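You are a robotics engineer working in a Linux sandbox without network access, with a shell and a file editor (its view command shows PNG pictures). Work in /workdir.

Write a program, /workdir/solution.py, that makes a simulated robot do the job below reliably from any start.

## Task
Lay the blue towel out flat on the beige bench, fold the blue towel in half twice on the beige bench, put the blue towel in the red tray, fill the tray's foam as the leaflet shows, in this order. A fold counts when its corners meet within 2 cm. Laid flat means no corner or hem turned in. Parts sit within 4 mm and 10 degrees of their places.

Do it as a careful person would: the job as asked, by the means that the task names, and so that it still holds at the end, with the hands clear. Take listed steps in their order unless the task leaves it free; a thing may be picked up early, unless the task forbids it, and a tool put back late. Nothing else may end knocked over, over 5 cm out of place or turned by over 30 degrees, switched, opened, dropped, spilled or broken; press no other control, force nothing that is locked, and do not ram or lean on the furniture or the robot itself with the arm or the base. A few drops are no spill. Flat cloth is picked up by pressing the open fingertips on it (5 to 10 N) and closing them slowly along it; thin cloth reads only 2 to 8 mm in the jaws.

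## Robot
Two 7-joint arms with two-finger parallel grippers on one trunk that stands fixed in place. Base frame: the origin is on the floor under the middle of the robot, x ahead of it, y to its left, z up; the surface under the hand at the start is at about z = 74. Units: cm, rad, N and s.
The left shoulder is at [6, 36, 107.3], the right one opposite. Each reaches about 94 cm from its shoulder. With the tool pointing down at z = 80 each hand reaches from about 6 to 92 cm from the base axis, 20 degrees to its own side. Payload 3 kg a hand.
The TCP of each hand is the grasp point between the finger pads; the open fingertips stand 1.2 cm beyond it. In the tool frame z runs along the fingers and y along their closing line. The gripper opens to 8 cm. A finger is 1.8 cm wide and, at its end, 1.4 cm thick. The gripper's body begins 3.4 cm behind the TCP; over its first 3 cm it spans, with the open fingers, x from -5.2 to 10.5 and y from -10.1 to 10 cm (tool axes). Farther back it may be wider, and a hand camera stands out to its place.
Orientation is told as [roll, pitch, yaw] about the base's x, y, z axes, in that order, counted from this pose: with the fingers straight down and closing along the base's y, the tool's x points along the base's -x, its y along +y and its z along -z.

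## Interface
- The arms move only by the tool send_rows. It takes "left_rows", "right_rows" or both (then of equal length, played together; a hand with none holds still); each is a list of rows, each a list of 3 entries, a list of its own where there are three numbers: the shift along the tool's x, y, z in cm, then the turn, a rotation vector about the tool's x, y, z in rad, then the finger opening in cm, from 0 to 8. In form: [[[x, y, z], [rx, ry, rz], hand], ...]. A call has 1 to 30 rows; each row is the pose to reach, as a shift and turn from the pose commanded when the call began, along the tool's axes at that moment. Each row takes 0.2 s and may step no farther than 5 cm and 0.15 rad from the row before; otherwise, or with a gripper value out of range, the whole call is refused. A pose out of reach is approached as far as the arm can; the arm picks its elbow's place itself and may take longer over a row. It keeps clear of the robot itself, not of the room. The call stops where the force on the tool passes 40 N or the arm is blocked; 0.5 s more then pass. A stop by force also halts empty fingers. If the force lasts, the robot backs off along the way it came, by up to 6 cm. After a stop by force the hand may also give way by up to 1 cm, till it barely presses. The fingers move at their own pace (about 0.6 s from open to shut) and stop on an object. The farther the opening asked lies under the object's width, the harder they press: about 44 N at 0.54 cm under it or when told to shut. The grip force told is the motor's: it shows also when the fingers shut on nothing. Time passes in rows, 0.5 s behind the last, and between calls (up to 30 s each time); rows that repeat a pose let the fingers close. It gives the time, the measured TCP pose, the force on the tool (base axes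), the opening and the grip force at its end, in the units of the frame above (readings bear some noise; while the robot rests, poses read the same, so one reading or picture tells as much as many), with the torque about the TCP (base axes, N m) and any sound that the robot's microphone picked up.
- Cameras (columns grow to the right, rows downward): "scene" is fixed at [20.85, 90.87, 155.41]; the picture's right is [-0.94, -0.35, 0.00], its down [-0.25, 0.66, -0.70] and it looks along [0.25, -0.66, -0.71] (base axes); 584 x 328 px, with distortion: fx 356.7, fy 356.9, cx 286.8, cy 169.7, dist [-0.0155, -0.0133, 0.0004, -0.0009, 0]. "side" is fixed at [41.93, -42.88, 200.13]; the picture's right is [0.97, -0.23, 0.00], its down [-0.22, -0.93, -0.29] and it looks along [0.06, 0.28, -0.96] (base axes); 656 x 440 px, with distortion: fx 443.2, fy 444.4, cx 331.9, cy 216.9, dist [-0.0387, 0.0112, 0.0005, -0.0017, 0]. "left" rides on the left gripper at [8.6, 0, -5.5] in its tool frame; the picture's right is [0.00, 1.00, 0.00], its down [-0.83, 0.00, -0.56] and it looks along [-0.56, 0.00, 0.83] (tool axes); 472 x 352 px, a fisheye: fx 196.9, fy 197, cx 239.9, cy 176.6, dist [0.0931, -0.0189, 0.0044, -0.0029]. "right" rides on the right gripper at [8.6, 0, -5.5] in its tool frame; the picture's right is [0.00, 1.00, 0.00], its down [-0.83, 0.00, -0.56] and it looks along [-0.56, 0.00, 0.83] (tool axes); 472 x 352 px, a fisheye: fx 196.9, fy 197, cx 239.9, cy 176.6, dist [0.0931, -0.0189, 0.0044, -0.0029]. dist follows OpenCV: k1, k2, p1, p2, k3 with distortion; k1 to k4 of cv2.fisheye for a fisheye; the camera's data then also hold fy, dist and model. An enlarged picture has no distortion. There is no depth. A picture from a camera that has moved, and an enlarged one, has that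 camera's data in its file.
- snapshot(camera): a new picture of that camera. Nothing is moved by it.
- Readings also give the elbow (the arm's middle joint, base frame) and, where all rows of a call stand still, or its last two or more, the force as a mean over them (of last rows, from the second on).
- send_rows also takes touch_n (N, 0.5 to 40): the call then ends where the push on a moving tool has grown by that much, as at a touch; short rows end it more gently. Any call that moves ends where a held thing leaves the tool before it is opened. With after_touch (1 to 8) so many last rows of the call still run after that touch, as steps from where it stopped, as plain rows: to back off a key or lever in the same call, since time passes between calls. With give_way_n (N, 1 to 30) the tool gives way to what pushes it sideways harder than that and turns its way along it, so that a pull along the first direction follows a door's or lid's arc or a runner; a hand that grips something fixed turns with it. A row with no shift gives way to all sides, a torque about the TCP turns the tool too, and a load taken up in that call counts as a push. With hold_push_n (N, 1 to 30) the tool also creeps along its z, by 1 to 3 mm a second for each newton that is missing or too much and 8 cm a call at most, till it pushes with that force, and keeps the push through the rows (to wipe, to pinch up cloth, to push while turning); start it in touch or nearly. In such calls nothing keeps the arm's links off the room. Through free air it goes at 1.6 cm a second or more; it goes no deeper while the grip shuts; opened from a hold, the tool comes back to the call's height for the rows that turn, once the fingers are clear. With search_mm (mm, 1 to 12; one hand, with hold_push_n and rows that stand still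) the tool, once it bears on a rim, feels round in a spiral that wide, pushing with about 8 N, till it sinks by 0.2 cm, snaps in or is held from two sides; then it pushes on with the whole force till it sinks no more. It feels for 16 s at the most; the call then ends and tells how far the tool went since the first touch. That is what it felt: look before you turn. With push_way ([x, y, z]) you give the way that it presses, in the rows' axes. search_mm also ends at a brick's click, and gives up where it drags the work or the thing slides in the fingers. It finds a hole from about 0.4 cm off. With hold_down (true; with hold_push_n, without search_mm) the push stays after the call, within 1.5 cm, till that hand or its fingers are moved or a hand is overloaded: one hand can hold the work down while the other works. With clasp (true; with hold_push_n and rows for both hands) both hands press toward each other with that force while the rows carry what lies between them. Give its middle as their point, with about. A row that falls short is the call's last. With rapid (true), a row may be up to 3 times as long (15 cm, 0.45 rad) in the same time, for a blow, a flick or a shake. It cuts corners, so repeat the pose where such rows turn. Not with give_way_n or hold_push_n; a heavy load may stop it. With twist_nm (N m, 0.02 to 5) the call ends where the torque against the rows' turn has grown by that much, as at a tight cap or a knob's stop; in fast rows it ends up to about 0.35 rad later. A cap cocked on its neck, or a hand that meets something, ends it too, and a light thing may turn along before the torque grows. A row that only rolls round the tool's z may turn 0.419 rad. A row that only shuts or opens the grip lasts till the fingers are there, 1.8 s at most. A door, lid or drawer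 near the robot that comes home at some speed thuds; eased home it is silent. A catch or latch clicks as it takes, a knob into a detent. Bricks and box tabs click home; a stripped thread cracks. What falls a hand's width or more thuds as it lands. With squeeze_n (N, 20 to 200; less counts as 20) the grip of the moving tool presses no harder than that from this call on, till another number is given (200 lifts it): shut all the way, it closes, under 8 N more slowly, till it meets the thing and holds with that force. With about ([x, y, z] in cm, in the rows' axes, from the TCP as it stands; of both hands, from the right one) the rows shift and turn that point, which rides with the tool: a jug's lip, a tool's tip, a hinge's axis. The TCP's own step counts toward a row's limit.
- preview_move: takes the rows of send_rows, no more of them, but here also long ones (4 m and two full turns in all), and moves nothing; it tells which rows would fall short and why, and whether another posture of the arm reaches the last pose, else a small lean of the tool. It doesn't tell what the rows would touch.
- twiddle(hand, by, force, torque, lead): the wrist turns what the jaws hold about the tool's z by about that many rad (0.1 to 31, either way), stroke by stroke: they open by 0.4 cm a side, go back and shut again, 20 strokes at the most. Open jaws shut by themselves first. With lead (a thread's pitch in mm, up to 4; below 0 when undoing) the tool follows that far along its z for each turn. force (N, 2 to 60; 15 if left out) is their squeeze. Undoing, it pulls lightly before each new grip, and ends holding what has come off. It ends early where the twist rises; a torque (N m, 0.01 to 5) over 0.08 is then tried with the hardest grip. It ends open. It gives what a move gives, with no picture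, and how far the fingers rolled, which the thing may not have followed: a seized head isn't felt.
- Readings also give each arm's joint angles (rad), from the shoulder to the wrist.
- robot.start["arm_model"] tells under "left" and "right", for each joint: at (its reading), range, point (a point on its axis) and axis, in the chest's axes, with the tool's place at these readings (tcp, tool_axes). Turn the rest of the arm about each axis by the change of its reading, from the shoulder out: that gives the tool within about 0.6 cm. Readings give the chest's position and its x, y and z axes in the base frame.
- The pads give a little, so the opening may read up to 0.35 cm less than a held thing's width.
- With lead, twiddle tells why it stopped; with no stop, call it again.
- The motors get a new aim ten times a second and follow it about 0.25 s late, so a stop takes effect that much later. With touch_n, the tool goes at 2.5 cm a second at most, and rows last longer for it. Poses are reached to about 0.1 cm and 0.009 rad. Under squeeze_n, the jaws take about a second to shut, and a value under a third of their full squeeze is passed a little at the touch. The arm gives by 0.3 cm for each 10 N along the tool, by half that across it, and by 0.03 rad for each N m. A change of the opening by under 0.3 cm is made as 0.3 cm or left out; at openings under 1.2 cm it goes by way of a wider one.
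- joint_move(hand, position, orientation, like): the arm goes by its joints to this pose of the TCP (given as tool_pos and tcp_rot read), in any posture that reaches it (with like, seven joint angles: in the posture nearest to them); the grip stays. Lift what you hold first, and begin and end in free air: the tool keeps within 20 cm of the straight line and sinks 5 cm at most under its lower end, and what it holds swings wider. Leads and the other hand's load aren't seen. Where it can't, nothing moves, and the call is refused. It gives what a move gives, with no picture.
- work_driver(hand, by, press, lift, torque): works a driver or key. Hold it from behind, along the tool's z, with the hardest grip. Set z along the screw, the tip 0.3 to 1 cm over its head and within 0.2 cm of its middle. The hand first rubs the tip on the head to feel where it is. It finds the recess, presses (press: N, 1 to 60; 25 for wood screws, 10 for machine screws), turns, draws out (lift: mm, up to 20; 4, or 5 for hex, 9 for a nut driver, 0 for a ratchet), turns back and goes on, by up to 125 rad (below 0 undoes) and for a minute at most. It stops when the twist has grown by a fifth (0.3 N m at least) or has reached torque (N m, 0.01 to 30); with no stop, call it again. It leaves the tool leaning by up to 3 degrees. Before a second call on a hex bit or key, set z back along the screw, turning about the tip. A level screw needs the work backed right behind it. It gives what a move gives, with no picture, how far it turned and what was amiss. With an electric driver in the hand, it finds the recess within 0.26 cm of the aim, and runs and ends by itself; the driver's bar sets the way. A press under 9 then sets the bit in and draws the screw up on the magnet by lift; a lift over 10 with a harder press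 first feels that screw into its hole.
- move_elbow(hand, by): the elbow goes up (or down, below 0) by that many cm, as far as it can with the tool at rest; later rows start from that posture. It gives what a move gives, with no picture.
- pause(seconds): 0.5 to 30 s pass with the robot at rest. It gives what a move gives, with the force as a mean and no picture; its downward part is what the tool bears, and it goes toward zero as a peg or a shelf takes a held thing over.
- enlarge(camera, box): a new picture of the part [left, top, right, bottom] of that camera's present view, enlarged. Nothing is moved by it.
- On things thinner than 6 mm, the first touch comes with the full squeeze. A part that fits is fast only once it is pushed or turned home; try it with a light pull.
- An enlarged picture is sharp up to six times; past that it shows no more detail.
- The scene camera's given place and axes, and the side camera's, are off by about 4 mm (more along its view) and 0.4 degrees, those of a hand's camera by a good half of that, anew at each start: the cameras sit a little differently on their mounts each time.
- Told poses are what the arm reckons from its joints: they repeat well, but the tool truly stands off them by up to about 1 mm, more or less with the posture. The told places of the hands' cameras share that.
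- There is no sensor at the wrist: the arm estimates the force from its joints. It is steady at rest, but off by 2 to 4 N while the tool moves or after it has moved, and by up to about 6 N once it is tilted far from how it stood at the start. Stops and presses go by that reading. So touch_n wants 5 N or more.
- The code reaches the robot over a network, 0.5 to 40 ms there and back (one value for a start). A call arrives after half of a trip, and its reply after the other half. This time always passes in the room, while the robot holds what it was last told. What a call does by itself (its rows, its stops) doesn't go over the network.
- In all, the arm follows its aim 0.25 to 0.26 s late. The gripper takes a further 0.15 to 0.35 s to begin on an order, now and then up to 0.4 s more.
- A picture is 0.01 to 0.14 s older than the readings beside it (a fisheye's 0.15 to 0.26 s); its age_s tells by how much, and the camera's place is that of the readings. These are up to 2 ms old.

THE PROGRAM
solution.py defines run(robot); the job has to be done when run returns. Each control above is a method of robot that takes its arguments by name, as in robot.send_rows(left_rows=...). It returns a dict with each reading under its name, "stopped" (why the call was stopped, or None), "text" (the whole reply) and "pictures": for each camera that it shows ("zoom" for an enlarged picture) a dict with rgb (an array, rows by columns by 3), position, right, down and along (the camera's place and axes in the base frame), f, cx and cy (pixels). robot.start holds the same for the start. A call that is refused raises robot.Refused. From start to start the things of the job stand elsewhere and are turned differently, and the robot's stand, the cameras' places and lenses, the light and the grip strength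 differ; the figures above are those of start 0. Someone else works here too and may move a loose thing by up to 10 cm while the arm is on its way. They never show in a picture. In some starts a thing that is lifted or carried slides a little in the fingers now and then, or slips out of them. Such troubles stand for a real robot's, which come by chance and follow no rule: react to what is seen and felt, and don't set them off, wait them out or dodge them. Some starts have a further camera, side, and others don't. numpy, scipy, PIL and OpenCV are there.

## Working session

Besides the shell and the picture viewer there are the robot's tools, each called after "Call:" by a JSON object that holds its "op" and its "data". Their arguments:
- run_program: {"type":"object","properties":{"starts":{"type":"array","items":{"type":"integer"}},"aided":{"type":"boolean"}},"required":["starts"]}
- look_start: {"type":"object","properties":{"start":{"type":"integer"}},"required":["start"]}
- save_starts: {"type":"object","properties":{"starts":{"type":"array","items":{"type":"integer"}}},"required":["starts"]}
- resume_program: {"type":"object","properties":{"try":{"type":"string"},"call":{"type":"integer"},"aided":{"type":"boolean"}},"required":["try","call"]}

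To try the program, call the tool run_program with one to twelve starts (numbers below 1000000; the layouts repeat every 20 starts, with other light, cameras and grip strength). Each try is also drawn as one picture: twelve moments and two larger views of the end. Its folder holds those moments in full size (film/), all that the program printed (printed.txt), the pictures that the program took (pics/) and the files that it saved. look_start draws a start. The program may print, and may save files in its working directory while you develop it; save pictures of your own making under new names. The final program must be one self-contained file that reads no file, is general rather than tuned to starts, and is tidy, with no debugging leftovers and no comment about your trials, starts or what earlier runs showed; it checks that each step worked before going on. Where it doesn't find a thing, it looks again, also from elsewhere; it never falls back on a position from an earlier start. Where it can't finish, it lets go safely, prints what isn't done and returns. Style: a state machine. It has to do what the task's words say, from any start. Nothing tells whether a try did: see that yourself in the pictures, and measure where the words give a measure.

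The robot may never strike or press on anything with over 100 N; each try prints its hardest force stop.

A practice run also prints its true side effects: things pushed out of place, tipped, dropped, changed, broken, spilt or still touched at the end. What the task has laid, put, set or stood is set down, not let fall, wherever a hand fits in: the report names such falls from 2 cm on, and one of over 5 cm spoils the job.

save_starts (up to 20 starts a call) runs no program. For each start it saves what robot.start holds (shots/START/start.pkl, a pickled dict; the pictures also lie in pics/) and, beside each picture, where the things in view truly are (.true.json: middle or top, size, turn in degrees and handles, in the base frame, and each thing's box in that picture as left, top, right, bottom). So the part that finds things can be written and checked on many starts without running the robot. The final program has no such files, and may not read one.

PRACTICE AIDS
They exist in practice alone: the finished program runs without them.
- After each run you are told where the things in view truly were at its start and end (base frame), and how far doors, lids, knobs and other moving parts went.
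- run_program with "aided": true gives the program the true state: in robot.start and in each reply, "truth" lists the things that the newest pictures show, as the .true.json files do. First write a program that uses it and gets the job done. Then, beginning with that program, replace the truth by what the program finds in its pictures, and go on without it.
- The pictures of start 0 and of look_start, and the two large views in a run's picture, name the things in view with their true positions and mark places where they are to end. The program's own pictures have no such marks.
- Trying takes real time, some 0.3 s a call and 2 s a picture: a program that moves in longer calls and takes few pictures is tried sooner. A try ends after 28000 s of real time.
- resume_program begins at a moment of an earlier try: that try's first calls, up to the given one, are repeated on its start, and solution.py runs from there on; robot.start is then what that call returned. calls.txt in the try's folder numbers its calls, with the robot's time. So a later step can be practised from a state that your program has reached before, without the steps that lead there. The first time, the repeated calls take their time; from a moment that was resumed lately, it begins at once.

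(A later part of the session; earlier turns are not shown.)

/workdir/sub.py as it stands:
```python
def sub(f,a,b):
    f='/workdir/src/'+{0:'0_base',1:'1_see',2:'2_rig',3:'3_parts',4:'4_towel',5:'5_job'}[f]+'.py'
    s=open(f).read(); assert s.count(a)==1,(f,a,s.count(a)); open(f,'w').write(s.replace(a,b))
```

```bash
cd /workdir; for d in runs/069_* runs/070_* runs/067_* runs/068_*; do echo "== $d"; grep -v '!!' $d/log.txt | awk '/>> fold_twice/{buf=""} {buf=buf "\n" $0} />> dock/{if(!p){print buf;p=1}} END{if(!p)print buf}' | grep -E 'look|lifted|hung|Setback|span|inside|>> stow|neat' | cut -c1-150 | head -16; done
```

```text
== runs/069_start200
 lifted [0.25, 0.27]
[lifted] #430 t826/3672 (1.3 11.5 5.6) (27.5 3.4 2.1) (28.1 2.1 0.1) (1.6 11.9 4.9) 0.44 top 5.8 meet 1.4
[look2] #440 t858/3853 (29.5 2.2 0.2) (27.8 2.1 1.1) (28.2 2.1 0.1) (28.2 3.6 1.0) 0.26 top 2.2 MEET 1.8
   neat True [16.92 16.75] area 284 fill 1.002 gap 0.9 groove 1.8 0.0 c [23.87  0.2 ] -0.32
>> stow @440 t858
[look2] #454 t880/3894 (29.5 2.2 0.2) (27.8 2.1 1.1) (28.2 2.1 0.1) (28.2 3.6 1.0) 0.26 top 2.2 MEET 1.8
   neat True [16.94 16.77] area 285 fill 1.002 gap 0.9 groove 1.9 0.0 c [23.84  0.23] -0.32
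 lifted [0.57, 0.48]
[lifted] #468 t901/4037 (29.5 2.0 0.4) (28.0 2.0 1.1) (28.5 1.9 0.1) (28.0 3.0 1.0) 0.19 top 4.8 MEET 1.8
  span 14.1 [0 2 7]
[hung] #475 t910/4107 (29.1 -19.9 2.3) (29.3 -20.3 2.6) (27.8 -20.6 2.4) (30.5 -20.1 4.7) 0.06 top 19.4 MEET 2.7
[look2] #483 t933/4248 (27.1 -21.0 1.1) (26.9 -21.2 1.0) (26.9 -20.9 0.5) (26.4 -20.7 1.3) 0.25 top 2.3 MEET 0.8
   neat True [16.97 16.78] area 285 fill 1.000 gap 0.2 groove 0.0 0.0 c [ 18.84 -24.88] 0.00
  inside -1.5 groove 0.0
== runs/069_start201
 lifted [0.19, 0.29]
[lifted] #127 t228/772 (2.1 7.4 4.9) (28.5 -2.8 0.1) (28.5 -3.1 0.2) (2.0 7.3 5.3) 0.46 top 5.3 meet 0.3
[look2] #137 t247/898 (28.0 -2.0 1.2) (28.5 -2.8 0.1) (28.7 -3.1 0.2) (28.0 -2.5 1.0) 0.27 top 1.9 MEET 1.3
   neat True [16.73 16.71] area 281 fill 1.004 gap 0.3 groove 2.4 0.2 c [23.63 -4.38] -0.35
>> stow @137 t247
[look2] #151 t267/932 (28.0 -2.0 1.2) (28.5 -2.8 0.1) (28.7 -3.1 0.2) (28.0 -2.5 1.0) 0.27 top 1.9 MEET 1.3
   neat True [16.72 16.7 ] area 280 fill 1.004 gap 0.3 groove 2.4 0.2 c [23.63 -4.42] -0.35
 lifted [0.48, 0.64]
[lifted] #165 t284/1049 (29.0 -2.9 1.0) (30.0 -3.4 0.1) (30.2 -3.7 0.2) (29.0 -3.3 0.8) 0.22 top 5.0 MEET 1.5
  span 14.0 [-1  0  5]
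[hung] #172 t293/1132 (30.0 -24.3 4.3) (27.1 -24.8 1.0) (27.8 -25.1 0.7) (30.2 -24.9 4.1) 0.06 top 19.6 MEET 3.2
[look2] #180 t315/1272 (26.2 -24.8 2.6) (27.6 -25.1 0.5) (28.2 -25.3 0.7) (26.2 -25.6 2.2) 0.26 top 2.9 MEET 2.1
   neat False [17.44 16.84] area 293 fill 0.998 gap 0.6 groove 5.5 4.0 c [ 20.21 -29.32] -0.02
  inside -1.8 groove 1.5
== runs/069_start202
 lifted [0.19, 0.27]
[lifted] #130 t237/799 (28.5 -3.2 0.7) (1.2 6.9 4.7) (1.6 7.8 4.7) (28.2 -2.6 0.3) 0.46 top 4.8 meet 1.0
[look2] #140 t256/932 (28.5 -3.2 0.4) (28.8 -2.7 0.5) (28.5 -1.7 0.7) (28.2 -2.6 0.2) 0.27 top 2.2 MEET 1.5
   neat True [17.   17.25] area 294 fill 1.002 gap 0.4 groove 0.1 0.0 c [23.35 -4.42] -0.35
>> stow @140 t256
[look2] #154 t278/970 (28.5 -3.2 0.4) (28.8 -2.7 0.5) (28.5 -1.7 0.7) (28.2 -2.6 0.2) 0.27 top 2.2 MEET 1.5
   neat True [17.   17.25] area 294 fill 1.002 gap 0.4 groove 0.1 0.0 c [23.24 -4.46] -0.35
 lifted [0.44, 0.23]
[lifted] #169 t297/1107 (28.5 -3.5 0.4) (28.5 -3.1 0.5) (27.0 -2.7 0.6) (28.2 -2.9 0.2) 0.21 top 4.8 MEET 1.8
  span 15.0 [-1  1  2 12]
[hung] #177 t307/1222 (22.6 -13.6 0.5) (25.5 -13.9 0.5) (29.4 -24.6 4.2) (28.0 -22.8 0.8) 0.11 top 19.3 meet 3.0
[look2] #185 t325/1359 (21.7 -13.6 0.5) (27.5 -13.2 0.5) (25.5 -25.1 2.5) (25.4 -23.5 0.5) 0.23 top 6.1 meet 5.9
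   neat True [16.04 17.73] area 279 fill 0.980 gap 1.1 groove 0.2 0.0 c [ 18.99 -28.75] -0.03
  inside 0.1 groove 0.0
== runs/069_start203
 lifted [0.23, 0.3]
[lifted] #301 t547/2240 (1.8 12.9 4.6) (29.2 4.0 0.7) (28.5 3.2 0.7) (1.8 12.7 4.7) 0.45 top 4.8 meet 1.0
[look2] #311 t566/2356 (27.8 3.5 1.2) (29.2 3.9 0.6) (28.7 3.2 0.7) (28.2 3.1 0.6) 0.27 top 1.6 MEET 1.5
   neat True [16.69 16.83] area 281 fill 1.002 gap 0.4 groove 0.5 0.0 c [23.56  1.54] -0.35
>> stow @311 t566
[look2] #325 t588/2394 (27.8 3.5 1.2) (29.2 3.9 0.6) (28.7 3.2 0.7) (28.2 3.1 0.6) 0.27 top 1.6 MEET 1.5
   neat True [16.72 16.85] area 282 fill 1.002 gap 0.4 groove 0.5 0.0 c [23.7   1.51] -0.35
 lifted [0.32, 0.27]
[lifted] #338 t609/2508 (28.2 2.9 0.8) (30.7 3.6 0.6) (30.2 2.9 0.7) (30.0 2.9 0.7) 0.22 top 4.7 MEET 2.5
  span 14.2 [0 1 6]
[hung] #345 t618/2578 (29.7 -17.9 4.3) (28.9 -16.4 0.7) (26.0 -12.5 0.5) (30.0 -10.7 0.5) 0.08 top 19.4 MEET 7.2
[look2] #353 t640/2696 (25.5 -18.7 1.0) (26.0 -18.0 1.1) (25.5 -12.6 0.5) (29.4 -11.5 2.4) 0.26 top 3.7 meet 4.0
   neat False [17.28 17.12] area 292 fill 0.988 gap 3.0 groove 1.6 0.8 c [ 19.15 -22.25] 0.12
  inside 0.3 groove 0.5
== runs/069_start204
 lifted [0.2, 0.28]
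[lifted] #121 t225/803 (1.9 22.7 4.4) (26.0 8.0 0.1) (25.1 7.6 0.3) (2.0 23.4 5.4) 0.44 top 5.4 meet 1.0
[look2] #131 t243/911 (25.0 8.6 1.1) (26.1 8.0 0.1) (25.2 7.6 0.3) (25.6 7.9 1.2) 0.27 top 2.3 MEET 1.3
   neat True [16.56 17.01] area 282 fill 0.999 gap 0.6 groove 1.2 0.6 c [22.87  6.97] -0.53
>> stow @131 t243
[look2] #145 t266/950 (25.0 8.6 1.1) (26.1 8.0 0.1) (25.2 7.6 0.3) (25.6 7.9 1.2) 0.27 top 2.3 MEET 1.3
   neat True [16.53 16.99] area 281 fill 1.000 gap 0.5 groove 1.2 0.5 c [22.96  6.81] -0.54
 lifted [0.44, 0.24]
[lifted] #159 t283/1060 (25.0 8.0 1.0) (27.0 7.6 0.1) (26.5 7.1 0.3) (26.8 7.5 1.3) 0.21 top 4.8 MEET 2.1
  span 14.6 [-1  1  2 10]
[hung] #167 t293/1144 (31.8 -13.0 4.6) (28.1 -13.1 0.6) (27.2 -8.1 0.5) (30.8 -6.3 0.5) 0.08 top 19.4 MEET 7.3
[look2] #175 t311/1249 (27.0 -12.6 1.0) (27.6 -12.7 0.5) (27.5 -7.6 0.5) (30.3 -5.5 2.5) 0.26 top 4.4 MEET 7.9
   neat False [17.25 17.03] area 284 fill 0.967 gap 2.3 groove 1.0 0.3 c [ 20.67 -16.63] 0.08
  inside 0.1 groove 0.0
== runs/069_start205
 lifted [0.28, 0.28]
[lifted] #132 t237/817 (1.3 14.9 4.7) (28.8 4.8 0.1) (28.8 4.5 0.2) (1.3 14.6 4.6) 0.46 top 4.8 meet 0.3
[look2] #142 t261/967 (27.8 5.0 1.1) (28.8 4.8 0.1) (28.8 4.5 0.2) (27.8 4.7 0.9) 0.27 top 1.7 MEET 1.1
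   neat True [16.98 17.14] area 292 fill 1.002 gap 0.5 groove 0.0 0.0 c [23.44  3.08] -0.35
>> stow @142 t261
[look2] #156 t282/1001 (27.8 5.0 1.1) (28.8 4.8 0.1) (28.8 4.5 0.2) (27.8 4.7 0.9) 0.27 top 1.7 MEET 1.1
   neat True [16.96 17.14] area 291 fill 1.002 gap 0.5 groove 0.0 0.0 c [23.44  3.09] -0.35
 lifted [0.68, 0.78]
[lifted] #170 t304/1149 (28.3 4.8 1.1) (29.8 4.6 0.1) (29.9 4.3 0.2) (28.2 4.6 0.9) 0.22 top 4.8 MEET 1.7
  span 14.9 [2 0 6 9]
[hung] #178 t314/1282 (30.5 -25.0 4.5) (26.5 -24.6 0.6) (27.1 -24.6 0.5) (30.3 -25.0 4.7) 0.06 top 19.4 MEET 4.0
[look2] #186 t333/1457 (24.5 -25.1 3.6) (24.9 -24.0 0.5) (25.9 -24.8 0.6) (24.5 -24.9 3.3) 0.25 top 3.8 MEET 1.4
   neat True [16.29 17.32] area 281 fill 0.997 gap 0.4 groove 1.4 0.0 c [ 18.3 -28.8] 0.01
  inside -1.2 groove 0.0
== runs/069_start206
 lifted [0.2, 0.2]
[lifted] #449 t811/3371 (1.9 6.3 3.3) (28.3 -4.1 0.3) (28.6 -3.9 0.3) (1.6 8.9 3.1) 0.45 top 4.7 meet 2.6
[look2] #459 t828/3483 (27.3 -2.6 2.5) (28.3 -4.0 0.3) (28.6 -3.9 0.3) (25.5 -0.6 2.4) 0.27 top 2.5 MEET 4.5
   neat False [16.6  16.45] area 274 fill 1.005 gap 0.3 groove 3.4 2.4 c [23.25 -5.31] -0.36
Setback in 'fold_twice': the second fold is not neat
[look0] #470 t844/3507 (27.3 -2.6 2.5) (28.3 -4.0 0.3) (28.6 -3.9 0.3) (25.5 -0.6 2.4) 0.27 top 2.5 MEET 4.5
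   neat False [16.57 16.45] area 273 fill 1.003 gap 0.3 groove 2.2 1.7 c [23.27 -5.33] -0.36
  press [(0.2, 8)] lifted [0.23]
[look0] #485 t883/3701 (20.2 0.6 0.5) (22.3 7.0 0.1) (22.0 7.5 0.1) (16.8 -1.0 0.8) 0.21 top 5.7 meet 3.8
   neat False [13.35 16.99] area 220 fill 0.970 gap 2.8 groove 7.8 6.4 c [13.77 -9.84] -0.34
 lifted [0.49, 0.35]
Setback in 'spread': a move was cut short
[look0] #509 t925/3890 (25.4 34.3 0.1) (4.9 23.6 0.8) (5.0 24.3 1.9) (25.1 29.1 0.1) 0.28 top 5.3 meet 5.2
   neat False [20.7  14.16] area 302 fill 1.029 gap 2.1 groove 7.1 5.6 c [17.39 11.29] 0.17
 lifted [0.0]
Setback in 'shake_out': a hand missed the towel
== runs/069_start207
 lifted [0.18, 0.27]
[lifted] #138 t264/881 (2.0 12.5 4.8) (28.2 1.9 0.1) (27.6 1.5 0.1) (1.9 12.7 5.6) 0.45 top 5.6 meet 0.7
[look2] #148 t283/1000 (28.1 3.0 0.8) (28.2 1.9 0.1) (27.8 1.6 0.2) (28.3 2.0 1.4) 0.27 top 2.0 MEET 1.4
   neat True [16.66 17.01] area 284 fill 1.001 gap 0.5 groove 2.0 0.2 c [23.3  -0.15] -0.36
>> stow @148 t283
[look2] #162 t304/1041 (28.1 3.0 0.8) (28.2 1.9 0.1) (27.8 1.6 0.2) (28.3 2.0 1.4) 0.27 top 2.0 MEET 1.4
   neat True [16.69 17.05] area 285 fill 1.001 gap 0.5 groove 1.9 0.3 c [23.45 -0.01] -0.36
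 lifted [0.36, 0.42]
[lifted] #176 t326/1188 (29.8 2.7 0.9) (30.2 1.7 0.1) (30.2 1.4 0.2) (31.0 2.3 1.4) 0.21 top 5.2 MEET 1.4
  span 14.1 [-2  1  7]
[hung] #183 t335/1265 (29.8 -18.6 4.1) (27.2 -20.6 1.4) (28.5 -21.0 1.6) (30.1 -17.2 2.2) 0.06 top 19.6 MEET 4.5
[look2] #191 t353/1386 (26.8 -19.9 1.2) (27.2 -20.6 0.5) (26.3 -21.9 0.5) (27.9 -19.1 1.4) 0.26 top 3.1 MEET 3.2
   neat True [16.53 17.57] area 287 fill 0.989 gap 1.1 groove 0.8 0.0 c [ 20.07 -24.57] -0.03
  inside -0.8 groove 0.0
== runs/069_start208
 lifted [0.18, 0.26]
[lifted] #342 t589/2332 (1.7 7.1 4.8) (1.6 6.9 4.9) (28.2 -3.7 2.2) (26.4 -0.8 0.1) 0.45 top 4.9 meet 3.4
Setback in 'fold_twice': a move was cut short
[look0] #361 t619/2447 (28.5 -2.8 1.4) (28.2 -3.3 1.0) (28.2 -4.3 1.0) (26.8 -1.0 0.1) 0.27 top 1.8 MEET 3.6
   neat False [16.75 17.09] area 286 fill 1.000 gap 0.7 groove 0.0 0.0 c [23.57 -5.47] -0.37
>> stow @361 t619
[look2] #366 t625/2457 (28.5 -2.8 1.4) (28.2 -3.3 1.0) (28.2 -4.3 1.0) (26.8 -1.0 0.1) 0.27 top 1.8 MEET 3.6
   neat True [16.8  17.13] area 288 fill 1.002 gap 0.7 groove 0.0 0.0 c [23.65 -5.53] -0.38
 lifted [0.57, 0.44]
[lifted] #380 t647/2588 (27.7 -4.2 1.8) (29.4 -3.8 0.8) (29.2 -4.7 0.9) (27.8 -1.3 0.1) 0.21 top 4.6 MEET 3.7
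  span 14.2 [0 1 6]
[hung] #387 t657/2669 (37.4 -26.9 5.0) (36.1 -24.8 2.2) (35.5 -27.6 2.0) (33.7 -24.4 3.5) 0.07 top 19.0 MEET 4.5
[look2] #395 t675/2756 (33.5 -26.7 3.0) (35.2 -24.8 2.2) (34.4 -27.0 3.4) (32.2 -24.6 0.5) 0.24 top 4.2 MEET 3.2
   neat True [16.23 17.73] area 288 fill 1.002 gap 0.9 groove 0.0 0.0 c [ 26.96 -30.65] 0.03
  inside -1.3 groove 0.0
== runs/069_start209
 lifted [0.18, 0.33]
[lifted] #103 t183/696 (1.2 12.5 4.7) (27.6 2.5 0.1) (27.8 2.1 0.2) (1.1 12.2 4.7) 0.46 top 5.0 meet 0.4
[look2] #113 t205/829 (26.9 3.0 1.2) (27.6 2.5 0.1) (27.8 2.1 0.2) (27.2 2.3 1.1) 0.27 top 1.7 MEET 1.2
   neat True [16.96 16.95] area 289 fill 1.003 gap 0.5 groove 2.1 0.7 c [22.91  0.64] -0.38
>> stow @113 t205
[look2] #127 t227/869 (26.9 3.0 1.2) (27.6 2.5 0.1) (27.8 2.1 0.2) (27.2 2.3 1.1) 0.27 top 1.7 MEET 1.2
   neat True [16.96 16.95] area 288 fill 1.003 gap 0.4 groove 2.2 0.7 c [22.94  0.61] -0.38
 lifted [0.37, 0.22]
[lifted] #141 t244/993 (26.8 2.1 1.1) (29.0 2.2 0.1) (29.2 1.9 0.2) (28.8 2.1 1.1) 0.22 top 4.9 MEET 2.4
  span 14.7 [ 1  0  5 13]
[hung] #149 t256/1091 (31.0 -19.9 4.6) (27.6 -18.9 0.7) (25.5 -13.9 0.8) (30.5 -11.9 0.6) 0.08 top 19.5 meet 5.3
[look2] #157 t278/1224 (25.8 -20.0 0.8) (26.5 -18.7 0.5) (24.9 -13.8 0.5) (29.2 -12.8 2.8) 0.25 top 4.2 meet 4.4
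   neat False [17.16 17.78] area 295 fill 0.968 gap 2.6 groove 1.7 0.7 c [ 19.29 -23.63] 0.05
  inside -0.0 groove 0.2
== runs/069_start210
 lifted [0.18, 0.26]
[lifted] #114 t206/734 (1.1 12.0 4.5) (28.5 2.4 0.1) (28.8 2.2 0.2) (1.1 11.8 4.6) 0.46 top 4.8 meet 0.3
[look2] #124 t225/856 (27.8 3.0 1.2) (28.5 2.4 0.1) (28.8 2.2 0.2) (27.4 2.4 1.2) 0.27 top 1.6 MEET 1.3
   neat True [17.08 16.83] area 289 fill 1.006 gap 0.3 groove 1.3 0.0 c [22.99  0.54] -0.32
>> stow @124 t225
[look2] #138 t249/895 (27.8 3.0 1.2) (28.5 2.4 0.1) (28.8 2.2 0.2) (27.4 2.4 1.2) 0.27 top 1.6 MEET 1.3
   neat True [17.08 16.83] area 289 fill 1.006 gap 0.3 groove 1.3 0.0 c [23.04  0.55] -0.32
 lifted [0.42, 0.24]
[lifted] #151 t266/1017 (27.6 2.5 0.8) (29.8 2.2 0.1) (30.0 2.1 0.2) (29.0 2.7 1.5) 0.22 top 4.7 MEET 2.4
  span 14.2 [2 4 9]
[hung] #158 t275/1094 (31.0 -19.6 4.3) (27.8 -19.2 0.5) (26.3 -13.9 1.1) (30.8 -12.4 0.5) 0.08 top 19.3 MEET 7.4
[look2] #166 t294/1204 (25.8 -20.4 2.3) (26.0 -18.6 0.5) (25.4 -14.0 0.5) (29.0 -13.7 3.3) 0.26 top 4.9 MEET 7.4
   neat False [17.47 17.66] area 301 fill 0.977 gap 2.2 groove 1.0 0.2 c [ 19.14 -24.07] 0.08
  inside -0.3 groove 0.0
== runs/069_start211
 lifted [0.18, 0.28]
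[lifted] #109 t183/670 (2.3 20.1 4.9) (28.9 9.5 0.1) (26.8 7.2 0.1) (2.2 20.2 5.6) 0.46 top 5.6 meet 3.1
[look2] #119 t202/791 (26.1 8.7 0.9) (28.9 9.5 0.1) (26.8 7.1 0.1) (27.8 7.8 0.8) 0.28 top 2.9 MEET 3.2
   neat True [16.67 17.14] area 284 fill 0.995 gap 0.7 groove 3.1 0.3 c [23.11  6.26] -0.37
>> stow @119 t202
[look2] #133 t224/833 (26.1 8.7 0.9) (28.9 9.5 0.1) (26.8 7.1 0.1) (27.8 7.8 0.8) 0.28 top 2.9 MEET 3.2
   neat True [16.65 17.12] area 284 fill 0.995 gap 0.7 groove 2.8 0.3 c [23.12  6.08] -0.37
 lifted [0.28, 0.36]
[lifted] #146 t240/945 (25.6 7.9 0.5) (30.0 9.2 0.1) (28.2 6.7 0.1) (29.2 7.5 0.6) 0.22 top 4.8 MEET 4.6
  span 14.7 [ 0  0  4 12]
[hung] #154 t252/1042 (29.6 -18.7 6.7) (28.8 -16.0 0.8) (27.8 -19.4 2.6) (30.4 -17.2 2.9) 0.07 top 19.5 MEET 3.5
[look2] #162 t274/1205 (23.6 -18.6 1.2) (26.8 -15.8 0.5) (27.1 -19.1 0.9) (27.0 -17.0 2.3) 0.28 top 2.7 MEET 4.2
   neat False [17.11 17.31] area 294 fill 0.992 gap 1.2 groove 4.3 2.6 c [ 19.1  -22.03] -0.07
  inside -0.6 groove 2.0
== runs/070_start208
== runs/070_start211
== runs/070_start218
== runs/067_start164
[look2] #14 t245/48 (26.8 8.0 0.9) (26.0 7.7 0.1) (25.8 7.4 0.3) (27.1 7.6 0.6) 0.26 top 2.0 MEET 1.3
   neat True [16.71 16.91] area 284 fill 1.004 gap 0.8 groove 0.0 0.0 c [23.18  6.22] -0.51
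 lifted [0.84, 0.68]
[lifted] #27 t266/162 (26.6 7.0 1.0) (27.0 7.2 0.1) (26.8 6.9 0.3) (28.0 7.0 0.7) 0.21 top 4.7 MEET 1.4
  span 15.0 [ 0  1  4 12]
[hung] #35 t276/219 (29.5 -14.0 3.5) (27.5 -13.9 2.3) (27.6 -14.2 1.9) (29.6 -13.5 2.0) 0.06 top 19.5 MEET 2.2
[look2] #43 t294/299 (26.5 -14.0 1.4) (26.3 -13.8 0.5) (26.8 -14.1 0.7) (27.0 -13.8 1.1) 0.26 top 2.0 MEET 0.7
   neat True [17.   16.85] area 287 fill 1.004 gap 0.3 groove 0.0 0.0 c [ 18.3  -18.14] 0.03
== runs/068_start164
[look2] #14 t245/43 (26.8 8.0 0.9) (26.0 7.7 0.1) (25.8 7.4 0.3) (27.1 7.6 0.6) 0.26 top 2.0 MEET 1.3
   neat True [16.84 17.04] area 288 fill 1.004 gap 0.8 groove 0.0 0.0 c [23.44  6.32] -0.51
 lifted [0.38, 0.68]
[lifted] #26 t259/120 (27.0 7.6 1.0) (26.5 7.5 0.1) (26.5 7.2 0.3) (27.5 7.2 0.7) 0.21 top 4.7 MEET 1.1
  span 14.5 [-1  1  6]
[hung] #33 t268/195 (29.5 -13.1 2.8) (27.5 -14.3 2.3) (27.8 -14.3 1.8) (29.8 -13.8 2.0) 0.07 top 19.2 MEET 2.3
[look2] #41 t291/321 (28.0 -13.9 1.5) (26.5 -14.1 0.5) (27.3 -14.3 0.7) (28.3 -14.3 1.3) 0.25 top 2.2 MEET 1.9
   neat True [17.11 16.95] area 291 fill 1.002 gap 0.2 groove 0.0 0.0 c [ 19.72 -18.36] 0.01
```

```bash
cd /workdir; cat tmp/ed1.py | head -120; cat runs/065_*/log.txt | cut -c1-170 | head -40; diff tmp/src_069/4_towel.py src/4_towel.py | head -120
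```

```text
import sys; sys.path.insert(0,'/workdir')
from sub import sub
import re
# ---- ready
sub(4,'''        for hand in HANDS:
            self.rig.move(**{hand: way(z=max(92, self.rig.aim[hand][2]), grip=8)})
            goal = way((self.bench.edge + 17, self.bench.home[1] + 25 + SIGN[hand] * 22), 104, ABREAST[hand] * (like is ELBOW_OUT), (0, 0))
            self.rig.posture(hand, goal, like)
''','''        rig, waiting = self.rig, set(HANDS)
        for hand in HANDS * 2:
            if hand in waiting:
                place = (self.bench.edge + 17, self.bench.home[1] + 25 + SIGN[hand] * 22)
                with suppress(rig.robot.Refused):
                    rig.attempt(**{hand: way(z=max(92, rig.aim[hand][2]), grip=8)})
                    rig.posture(hand, way(place, 104, ABREAST[hand] * (like is ELBOW_OUT), (0, 0)), like)
                    waiting.remove(hand)
        need(not waiting, "an arm cannot get into its posture")
''')
sub(3,'''        y = self.home[1] + (66 if hand == "left" else -8)
        rest = way((self.edge + 12, y), 104, 0, (0, 0), 8)
''','''        y = self.home[1] + 66 if hand == "left" else min(self.home[1] - 8, -42)
        rest = way((max(self.edge + 12, 42), y), 104, 0, (0, 0), 8)
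''')
# ---- stances on the bench only
sub(4,'''            if room(pose, obstacles) > 0.5 and 25 < norm(stretch_of(hand, pose)) < 71.3:
''','''            on_bench = xy[0] - self.bench.edge > max(2, 0.8 + abs(np.sin(turn)) * (opening / 2 + 0.7))
            if on_bench and room(pose, obstacles) > 0.5 and 25 < norm(stretch_of(hand, pose)) < 71.3:
''')
sub(4,'''            point = rim[k] + 2.6 * inward
            if point[0] > edge + 2:
                options += [(0.3 * cost - sharp[k] + 0.04 * norm(point - self.hint), hand, grasp)
                            for cost, grasp in self.stances(hand, point, heading(inward), 3.6)]
''','''            point = rim[k] + 2.6 * inward
            options += [(0.3 * cost - sharp[k] + 0.04 * norm(point - self.hint), hand, grasp)
                        for cost, grasp in self.stances(hand, point, heading(inward), 3.6)]
''')
sub(4,'''    def hem_grasps(self, rim):
        """Grasps at the ends of the best hem that both hands can get at, and the turns that bring the hem across; or None."""
        for _, *ends in hems(rim)[:4]:
''','''    def hem_grasps(self, rim, candidates):
        """Grasps at the ends of the first hem that both hands can get at, and the turns that bring it across; or None."""
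        for _, *ends in candidates:
''')
# ---- draw_out
sub(4,'''            for aside in SIGN[hand] * np.arange(14.5, 3, -1):
                goals[hand] = in_reach(hand, way((self.bench.edge + TOWEL_SIDE + 1.2, self.lane + aside), PRESS_Z, 0, (0, 0), 0.5))
                if room(goals[hand], obstacles) > 1:
                    break
            point = box.centre + box.v * aside
            goals[hand][2] += 0.1 + 0.7 * norm(goals[hand][4:6])
            grasps[hand] = filled(way(point + box.u * (chord(rim, point, box.u)[1] - 1.6)), goals[hand])
''','''            for aside in SIGN[hand] * np.arange(min(box.size[1] / 2 - 2, 14.5), 3, -1):
                goal = in_reach(hand, way((self.bench.edge + TOWEL_SIDE + 1.2, self.lane + aside), PRESS_Z, 0, (0, 0), 0.5))
                goal[2] += 0.1 + 0.7 * norm(goal[4:6])
                point = box.centre + box.v * aside
                grasps[hand], goals[hand] = filled(way(point + box.u * (chord(rim, point, box.u)[1] - 1.6)), goal), goal
                if min(room(goal, obstacles), room(grasps[hand], obstacles)) > 1:
                    break
''')
# ---- lag-free release
sub(4,'''        """Lowers the held cloth and opens the leading fingers."""''','''        """Lowers the held cloth and opens the leading fingers; the hands move and open by turns, as grippers lag."""''')
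sub(4,'''        rig.rub(hold=1, **{h: [in_reach(h, filled(way(rig.aim[h][:2] + forward * gap / 2, grip=gap), rig.aim[h]), 0)
                               for gap in np.linspace(0.2, 1, 5) * opening] for h in HANDS})
''','''        paths = {h: [] for h in HANDS}
        for hand, gap in product(HANDS, np.linspace(1.3, opening, 4)):
            paths[hand] += [way(grip=gap), in_reach(hand, filled(way(rig.aim[hand][:2] + forward * gap / 2, grip=gap), rig.aim[hand]), 0)]
        rig.rub(hold=1, **paths)
        if V.get('pics') and thickness: rig.robot.enlarge(camera='right', box=[110, 100, 370, 270]); rig.robot.tw('open') #DEV
''')
# ---- lag-free scoop
sub(4,'''        def poses(hand, shares, up):
            gaps = [1.3 + bites[hand] * share for share in shares]
            return [pinning(hand, pins[hand] + vec(0, 0, up), turn, tilts[hand] or 1.05 * thickness / (gap + 1.4), gap) for gap in gaps]

        hover = {h: poses(h, [1], 3)[0] for h in HANDS}
''','''        def pose(hand, gap, up=-0.25):
            return pinning(hand, pins[hand] + vec(0, 0, up), turn, tilts[hand] or 1.05 * thickness / (gap + 1.4), gap)

        gaps = {h: np.linspace(1.3 + bites[h], 1.3, 7) for h in HANDS}
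        hover = {h: pose(h, gaps[h][0], 3) for h in HANDS}
''')
sub(4,'''        self.press({h: poses(h, [1], -0.25)[0] for h in HANDS})
        if V.get('pics'): rig.robot.enlarge(camera='right', box=[110, 100, 370, 270]) #DEV
        shut = {h: [filled(way(grip=0), poses(h, [-0.2], up)[0]) for up in (-0.1, 0, 0.1, 0.2)] for h in HANDS}
        rig.rub(options={"squeeze_n": 200}, **{h: poses(h, np.linspace(1, 0, 6)[1:], -0.25) + shut[h] for h in HANDS})
        rig.fingers(left=0, right=0)
''','''        self.press({h: pose(h, gaps[h][0]) for h in HANDS})
        if V.get('pics'): rig.robot.enlarge(camera='right', box=[110, 100, 370, 270]); rig.robot.tw('pinned') #DEV
        rig.rub(options={"squeeze_n": 200}, **{h: [filled(way(grip=grip), pose(h, gap)) for wider, gap in zip(gaps[h], gaps[h][1:])
                                                   for grip in (wider, gap)] for h in HANDS})
        if V.get('pics'): rig.robot.enlarge(camera='right', box=[110, 100, 370, 270]); rig.robot.tw('narrow') #DEV
        rig.rub(**{h: [filled(way(grip=grip), pose(h, 0.4, up)) for grip, up in ((1.3, -0.1), (0, -0.1), (0, 0.1), (0, 0.2))] for h in HANDS})
        rig.fingers(left=0, right=0)
        if V.get('pics'): rig.robot.enlarge(camera='right', box=[110, 100, 370, 270]); rig.robot.tw('shut') #DEV
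''')
# ---- turn_out
s=open('/workdir/src/4_towel.py').read()
a=s.index('    def turn_out'); b=s.index('    def stow')
s=s[:a]+'''    def ledge(self, wish):
        """The y, near to a wish, at which both hands have room to take the folded towel at the bench's edge."""
        obstacles, options = self.bench.obstacles(), []
        for y in self.bench.tray[1] + np.arange(24, 46):
            grips = {h: pinning(h, vec(self.bench.edge + 1.3, y + SIGN[h] * 7.6, BENCH_Z), 0, TILT, 4.3) for h in HANDS}
            margins = [margin for h in HANDS for margin in ((norm(stretch_of(h, grips[h])) - 24) / 2, room(grips[h], obstacles))]
            options.append((min(*margins, 2) - 0.03 * abs(y - wish), y, margins))
        print('  ledge', max(options)[1] - wish, np.round(max(options)[2], 1)) #DEV
        return max(options)[1]

    def turn_out(self, rim):
        """Slides the folded towel round under all four fingertips till the side with its four hems juts over the bench's edge."""
        rig, box = self.rig, Rectangle(rim)
        goal = vec(self.bench.edge + box.size[1] / 2 - 2.1, self.ledge(box.centre[1] + 5))
        for twist, gap in ((0, 8), (-0.3, 8), (-0.6, 6), (0.3, 8), (-0.9, 6)):
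            places = [pair(box.centre + (goal - box.centre) * k, PRESS_Z + 0.5 + 0.7 * SPLAY, 11.5, SPLAY, turn=twist + heading(box.v) * (1 - k))
                      for k in np.linspace(0, 1, 11)]
            paths = {h: [filled(way(grip=gap), place[h]) for place in places] for h in HANDS}
            grasps = {h: paths[h][0] for h in HANDS}
            approach = self.approach(grasps)
            if max(norm(stretch_of(h, grasps[h])) for h in HANDS) < 71 and rig.feasible(**{h: approach[h] + paths[h][::2] for h in HANDS}):
                break
  press [(0.12, 2), (0.14, 3)][look2] #20 t264/143 (-2.1 15.1 1.1) (-2.0 14.9 0.0) (-2.4 14.8 0.2) (-2.2 14.5 0.8) 0.27 top 1.5 MEET 0.6
   neat True [17.02 16.92] area 289 fill 1.004 gap 0.3 groove 0.0 0.0 c [ 5.74 11.22] 0.04
@20 t264
  press [(0.22, 4), (0.16, 5)] lifted [0.42, 0.46]
[lifted] #31 t278/206 (2.3 15.8 5.3) (2.6 15.1 3.6) (2.6 15.1 3.9) (2.0 15.2 5.4) 0.21 top 5.4 MEET 0.8
  span 14.1 [-1  4]
[hung] #37 t288/277 (29.2 -13.8 19.7) (29.0 -14.6 18.0) (29.0 -14.6 18.3) (29.0 -14.5 19.9) 0.08 top 20.0 MEET 0.9
[down] #40 t295/324 (13.5 -13.7 3.6) (13.2 -14.5 2.0) (13.3 -14.4 2.3) (13.3 -14.3 3.9) 0.21 top 4.1 MEET 0.9
[look2] #44 t303/358 (9.9 -13.6 1.7) (10.8 -14.4 0.5) (10.3 -14.2 0.5) (9.6 -14.4 1.4) 0.25 top 2.7 MEET 1.2
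   neat True [16.93 17.15] area 290 fill 0.999 gap 0.4 groove 0.0 0.0 c [ 18.11 -18.19] 0.02
[end] #44 t303/358 (9.9 -13.6 1.7) (10.8 -14.4 0.5) (10.3 -14.2 0.5) (9.6 -14.4 1.4) 0.25 top 2.7 MEET 1.2
END tray [-7.4  5.1] 0.0 oil 63.42/-0.50/0 gre 72.88/-0.50/0 bit 70.41/-0.50/-90 thr 71.37/-0.50/0 air 69.49/-0.50/0 ear 49.19/-0.50/-17
49,54c49,54
< def right_corner(rim, u):
<     """Where a rim's far side, along u, meets its right side."""
<     ahead, aside = rim @ u, rim @ perp(u)
<     x, y = ahead[np.argmax(ahead - aside)], aside[np.argmax(ahead - aside)]
<     far, right = (ahead > x - 2) & (np.abs(aside - y - 2.5) < 1.2), (aside < y + 2) & (np.abs(ahead - x + 2.5) < 1.2)
<     return u * (np.median(ahead[far]) if far.any() else x) + perp(u) * (np.median(aside[right]) if right.any() else y)
---
> def corner_of(rim, u, v):
>     """Where the two sides of a rim that face along u and along v meet."""
>     a, b = rim @ u, rim @ v
>     x, y = a[np.argmax(a + b)], b[np.argmax(a + b)]
>     first, second = (a > x - 2) & (np.abs(b - y + 2.5) < 1.2), (b > y - 2) & (np.abs(a - x + 2.5) < 1.2)
>     return u * (np.median(a[first]) if first.any() else x) + v * (np.median(b[second]) if second.any() else y)
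109d108
< V = dict() #DEV
113c112
< OVER = -3
---
> OVER, JUT = -3, 1.5
348c347
<             end = vec(bench.edge - 1.5 + turn, y) + v * TOWEL_SIDE / 4
---
>             end = vec(bench.edge - JUT + turn, y) + v * TOWEL_SIDE / 4
408,411c407,411
<         for ahead in (0, 5, 10, 15) if tilts["right"] else ():
<             with suppress(rig.robot.Refused):
<                 rig.posture("right", filled(way(high["right"][:2] + AHEAD * ahead, 88 + ahead / 2), high["right"]), ELBOW_AHEAD)
<                 break
---
>         for hand in HANDS[::-1]:
>             for ahead in (0, 5, 10, 15) if tilts[hand] else ():
>                 with suppress(rig.robot.Refused):
>                     rig.posture(hand, filled(way(high[hand][:2] + vec(1, SIGN[hand] / 3) * ahead, 88 + ahead / 2), high[hand]), ELBOW_AHEAD)
>                     break
425,430c425,442
<     def far_corner(self, box, expected):
<         """Where the right hand, on its way there, sees the doubled towel's far right corner."""
<         view = self.rig.look("right", expected + box.v * 2, 7, BENCH_Z + 0.25, 0.07)
<         around = box_distance((view.xy - expected) @ np.array([box.u, box.v]).T - (0, 2), (5, 5)) < 0
<         rims = view.patches(is_towel(*view.tint(self.bench.paper["right"])) & around, 12)
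<         corner = right_corner(rims[0], box.u) if rims else expected
---
>     def ledge(self):
>         """The y at which both hands have most room to work on the doubled towel's end at the bench's edge."""
>         bench, options = self.bench, []
>         obstacles, side = bench.obstacles(), bench.berth()[1] + 11.5
>         for y in side + np.arange(12.5, 32):
>             grips = {h: pinning(h, vec(bench.edge + 1.5, y + SIGN[h] * 7.6, BENCH_Z), 0, TILT, 4.3) for h in HANDS}
>             margins = [margin for h in HANDS for margin in ((norm(stretch_of(h, grips[h])) - 24) / 2, room(grips[h], obstacles))]
>             margins.append(room(pair(vec(bench.edge + 29, y), 77, 13.4, SPLAY)["left"], obstacles))
>             options.append((min(*margins, 2) - 0.02 * abs(y), y, margins))
>         print('  ledge', max(options)[1], np.round(max(options)[2], 1)) #DEV
>         return max(options)[1]
> 
>     def near_corner(self, expected):
>         """Where the right hand, on its way there, sees the doubled towel's near right corner."""
>         view = self.rig.look("right", expected + LEFT * 2, 7, BENCH_Z + 0.15, 0.07)
>         around = box_distance(view.xy - expected - (0, 2), (5, 5)) < 0
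>         rims = view.patches(is_towel(*view.tint(self.bench.paper["right"])) & around, 8)
>         corner = corner_of(rims[0], -AHEAD, -LEFT) if rims else expected
435,437c447,448
<         """Carries the jutting end of the doubled towel over onto its far end."""
<         box, bites = Rectangle(rim), {"left": 2.3, "right": 3.0}
<         turn, corner = heading(box.u), right_corner(rim, box.u)
---
>         """Takes the doubled towel's near end, draws the other one to the bench's edge and lays the first on it there."""
>         rig, edge, y, bites = self.rig, self.bench.edge, self.ledge(), {"left": 2.3, "right": 3.0}
439a451,454
>         aside = span / 2 + INSET["right"] + 0.7
> 
>         def held(*points, back=0.0):
>             return ({h: pair(vec(edge + x, y), z + 3 - bites[h], span, SPLAY, back)[h] for h in HANDS} for x, z in points)
441,443c456,457
<         def arc(*points):
<             end = corner + box.v * (span / 2 + INSET["right"] + 0.7) - box.u * 0.5
<             return ({h: pair(end - box.u * (short + bites[h]), z, span, SPLAY, turn=turn)[h] for h in HANDS} for short, z in points)
---
>         def arc(corner, *points):
>             return ({h: pair(corner + vec(x + bites[h], aside), z, span, SPLAY)[h] for h in HANDS} for x, z in points)
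445,446c459,467
<         self.sweep(*arc((20, 84.2), (14.2, 88.2), (10, 87.1), (6, 84)), step=1.5, hold=2)
<         corner = self.far_corner(box, corner)
---
>         self.sweep(*held((6, 88), (5, 100), (4, 110)), step=2.5)
>         if V.get('pics'): rig.robot.snapshot(camera='scene'); rig.robot.tw('up') #DEV
>         self.sweep(*held((-4, 110), (-4, 110), (-4, 101), back=-0.15), step=1.5, hold=2)
>         if V.get('pics'): rig.robot.snapshot(camera='scene'); rig.robot.tw('hung') #DEV
>         corner = vec(edge - JUT, y - aside)
>         self.sweep(*held((4, 96), (14, 89), (21, 78)), *arc(corner, (TOWEL_SIDE - 7.5, 77)), step=2)
>         if V.get('pics'): rig.robot.snapshot(camera='scene'); rig.robot.tw('drawn') #DEV
>         self.sweep(*arc(corner, (20, 84.2), (14.2, 88.2), (10, 87.1), (6, 84)), step=1.5, hold=2)
>         corner = self.near_corner(corner)
448,450c469,471
<         self.sweep(*arc((1.5, 79.2), (0, 77.4)), step=1.5)
<         self.lay_down(box.u, 0.45)
<         self.centre = box.centre + box.u * 8.3
---
>         self.sweep(*arc(corner, (1.7, 79.2), (0.2, 77.4)), step=1.5)
>         self.lay_down(-AHEAD, 0.45)
>         self.centre = corner + TOWEL_SIDE / 4
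455c476
<         """Takes the folded towel by the ends of its crease and trails it into the tray's compartment."""
---
>         """Takes the folded towel by the corners of its jutting side and trails it into the tray's compartment."""
457c478
<         span = self.scoop(rim, dict.fromkeys(HANDS, 3.0), dict.fromkeys(HANDS, 0), 0.5)
---
>         span = self.scoop(rim, dict.fromkeys(HANDS, 3.0), dict.fromkeys(HANDS, TILT), 0.5)
```

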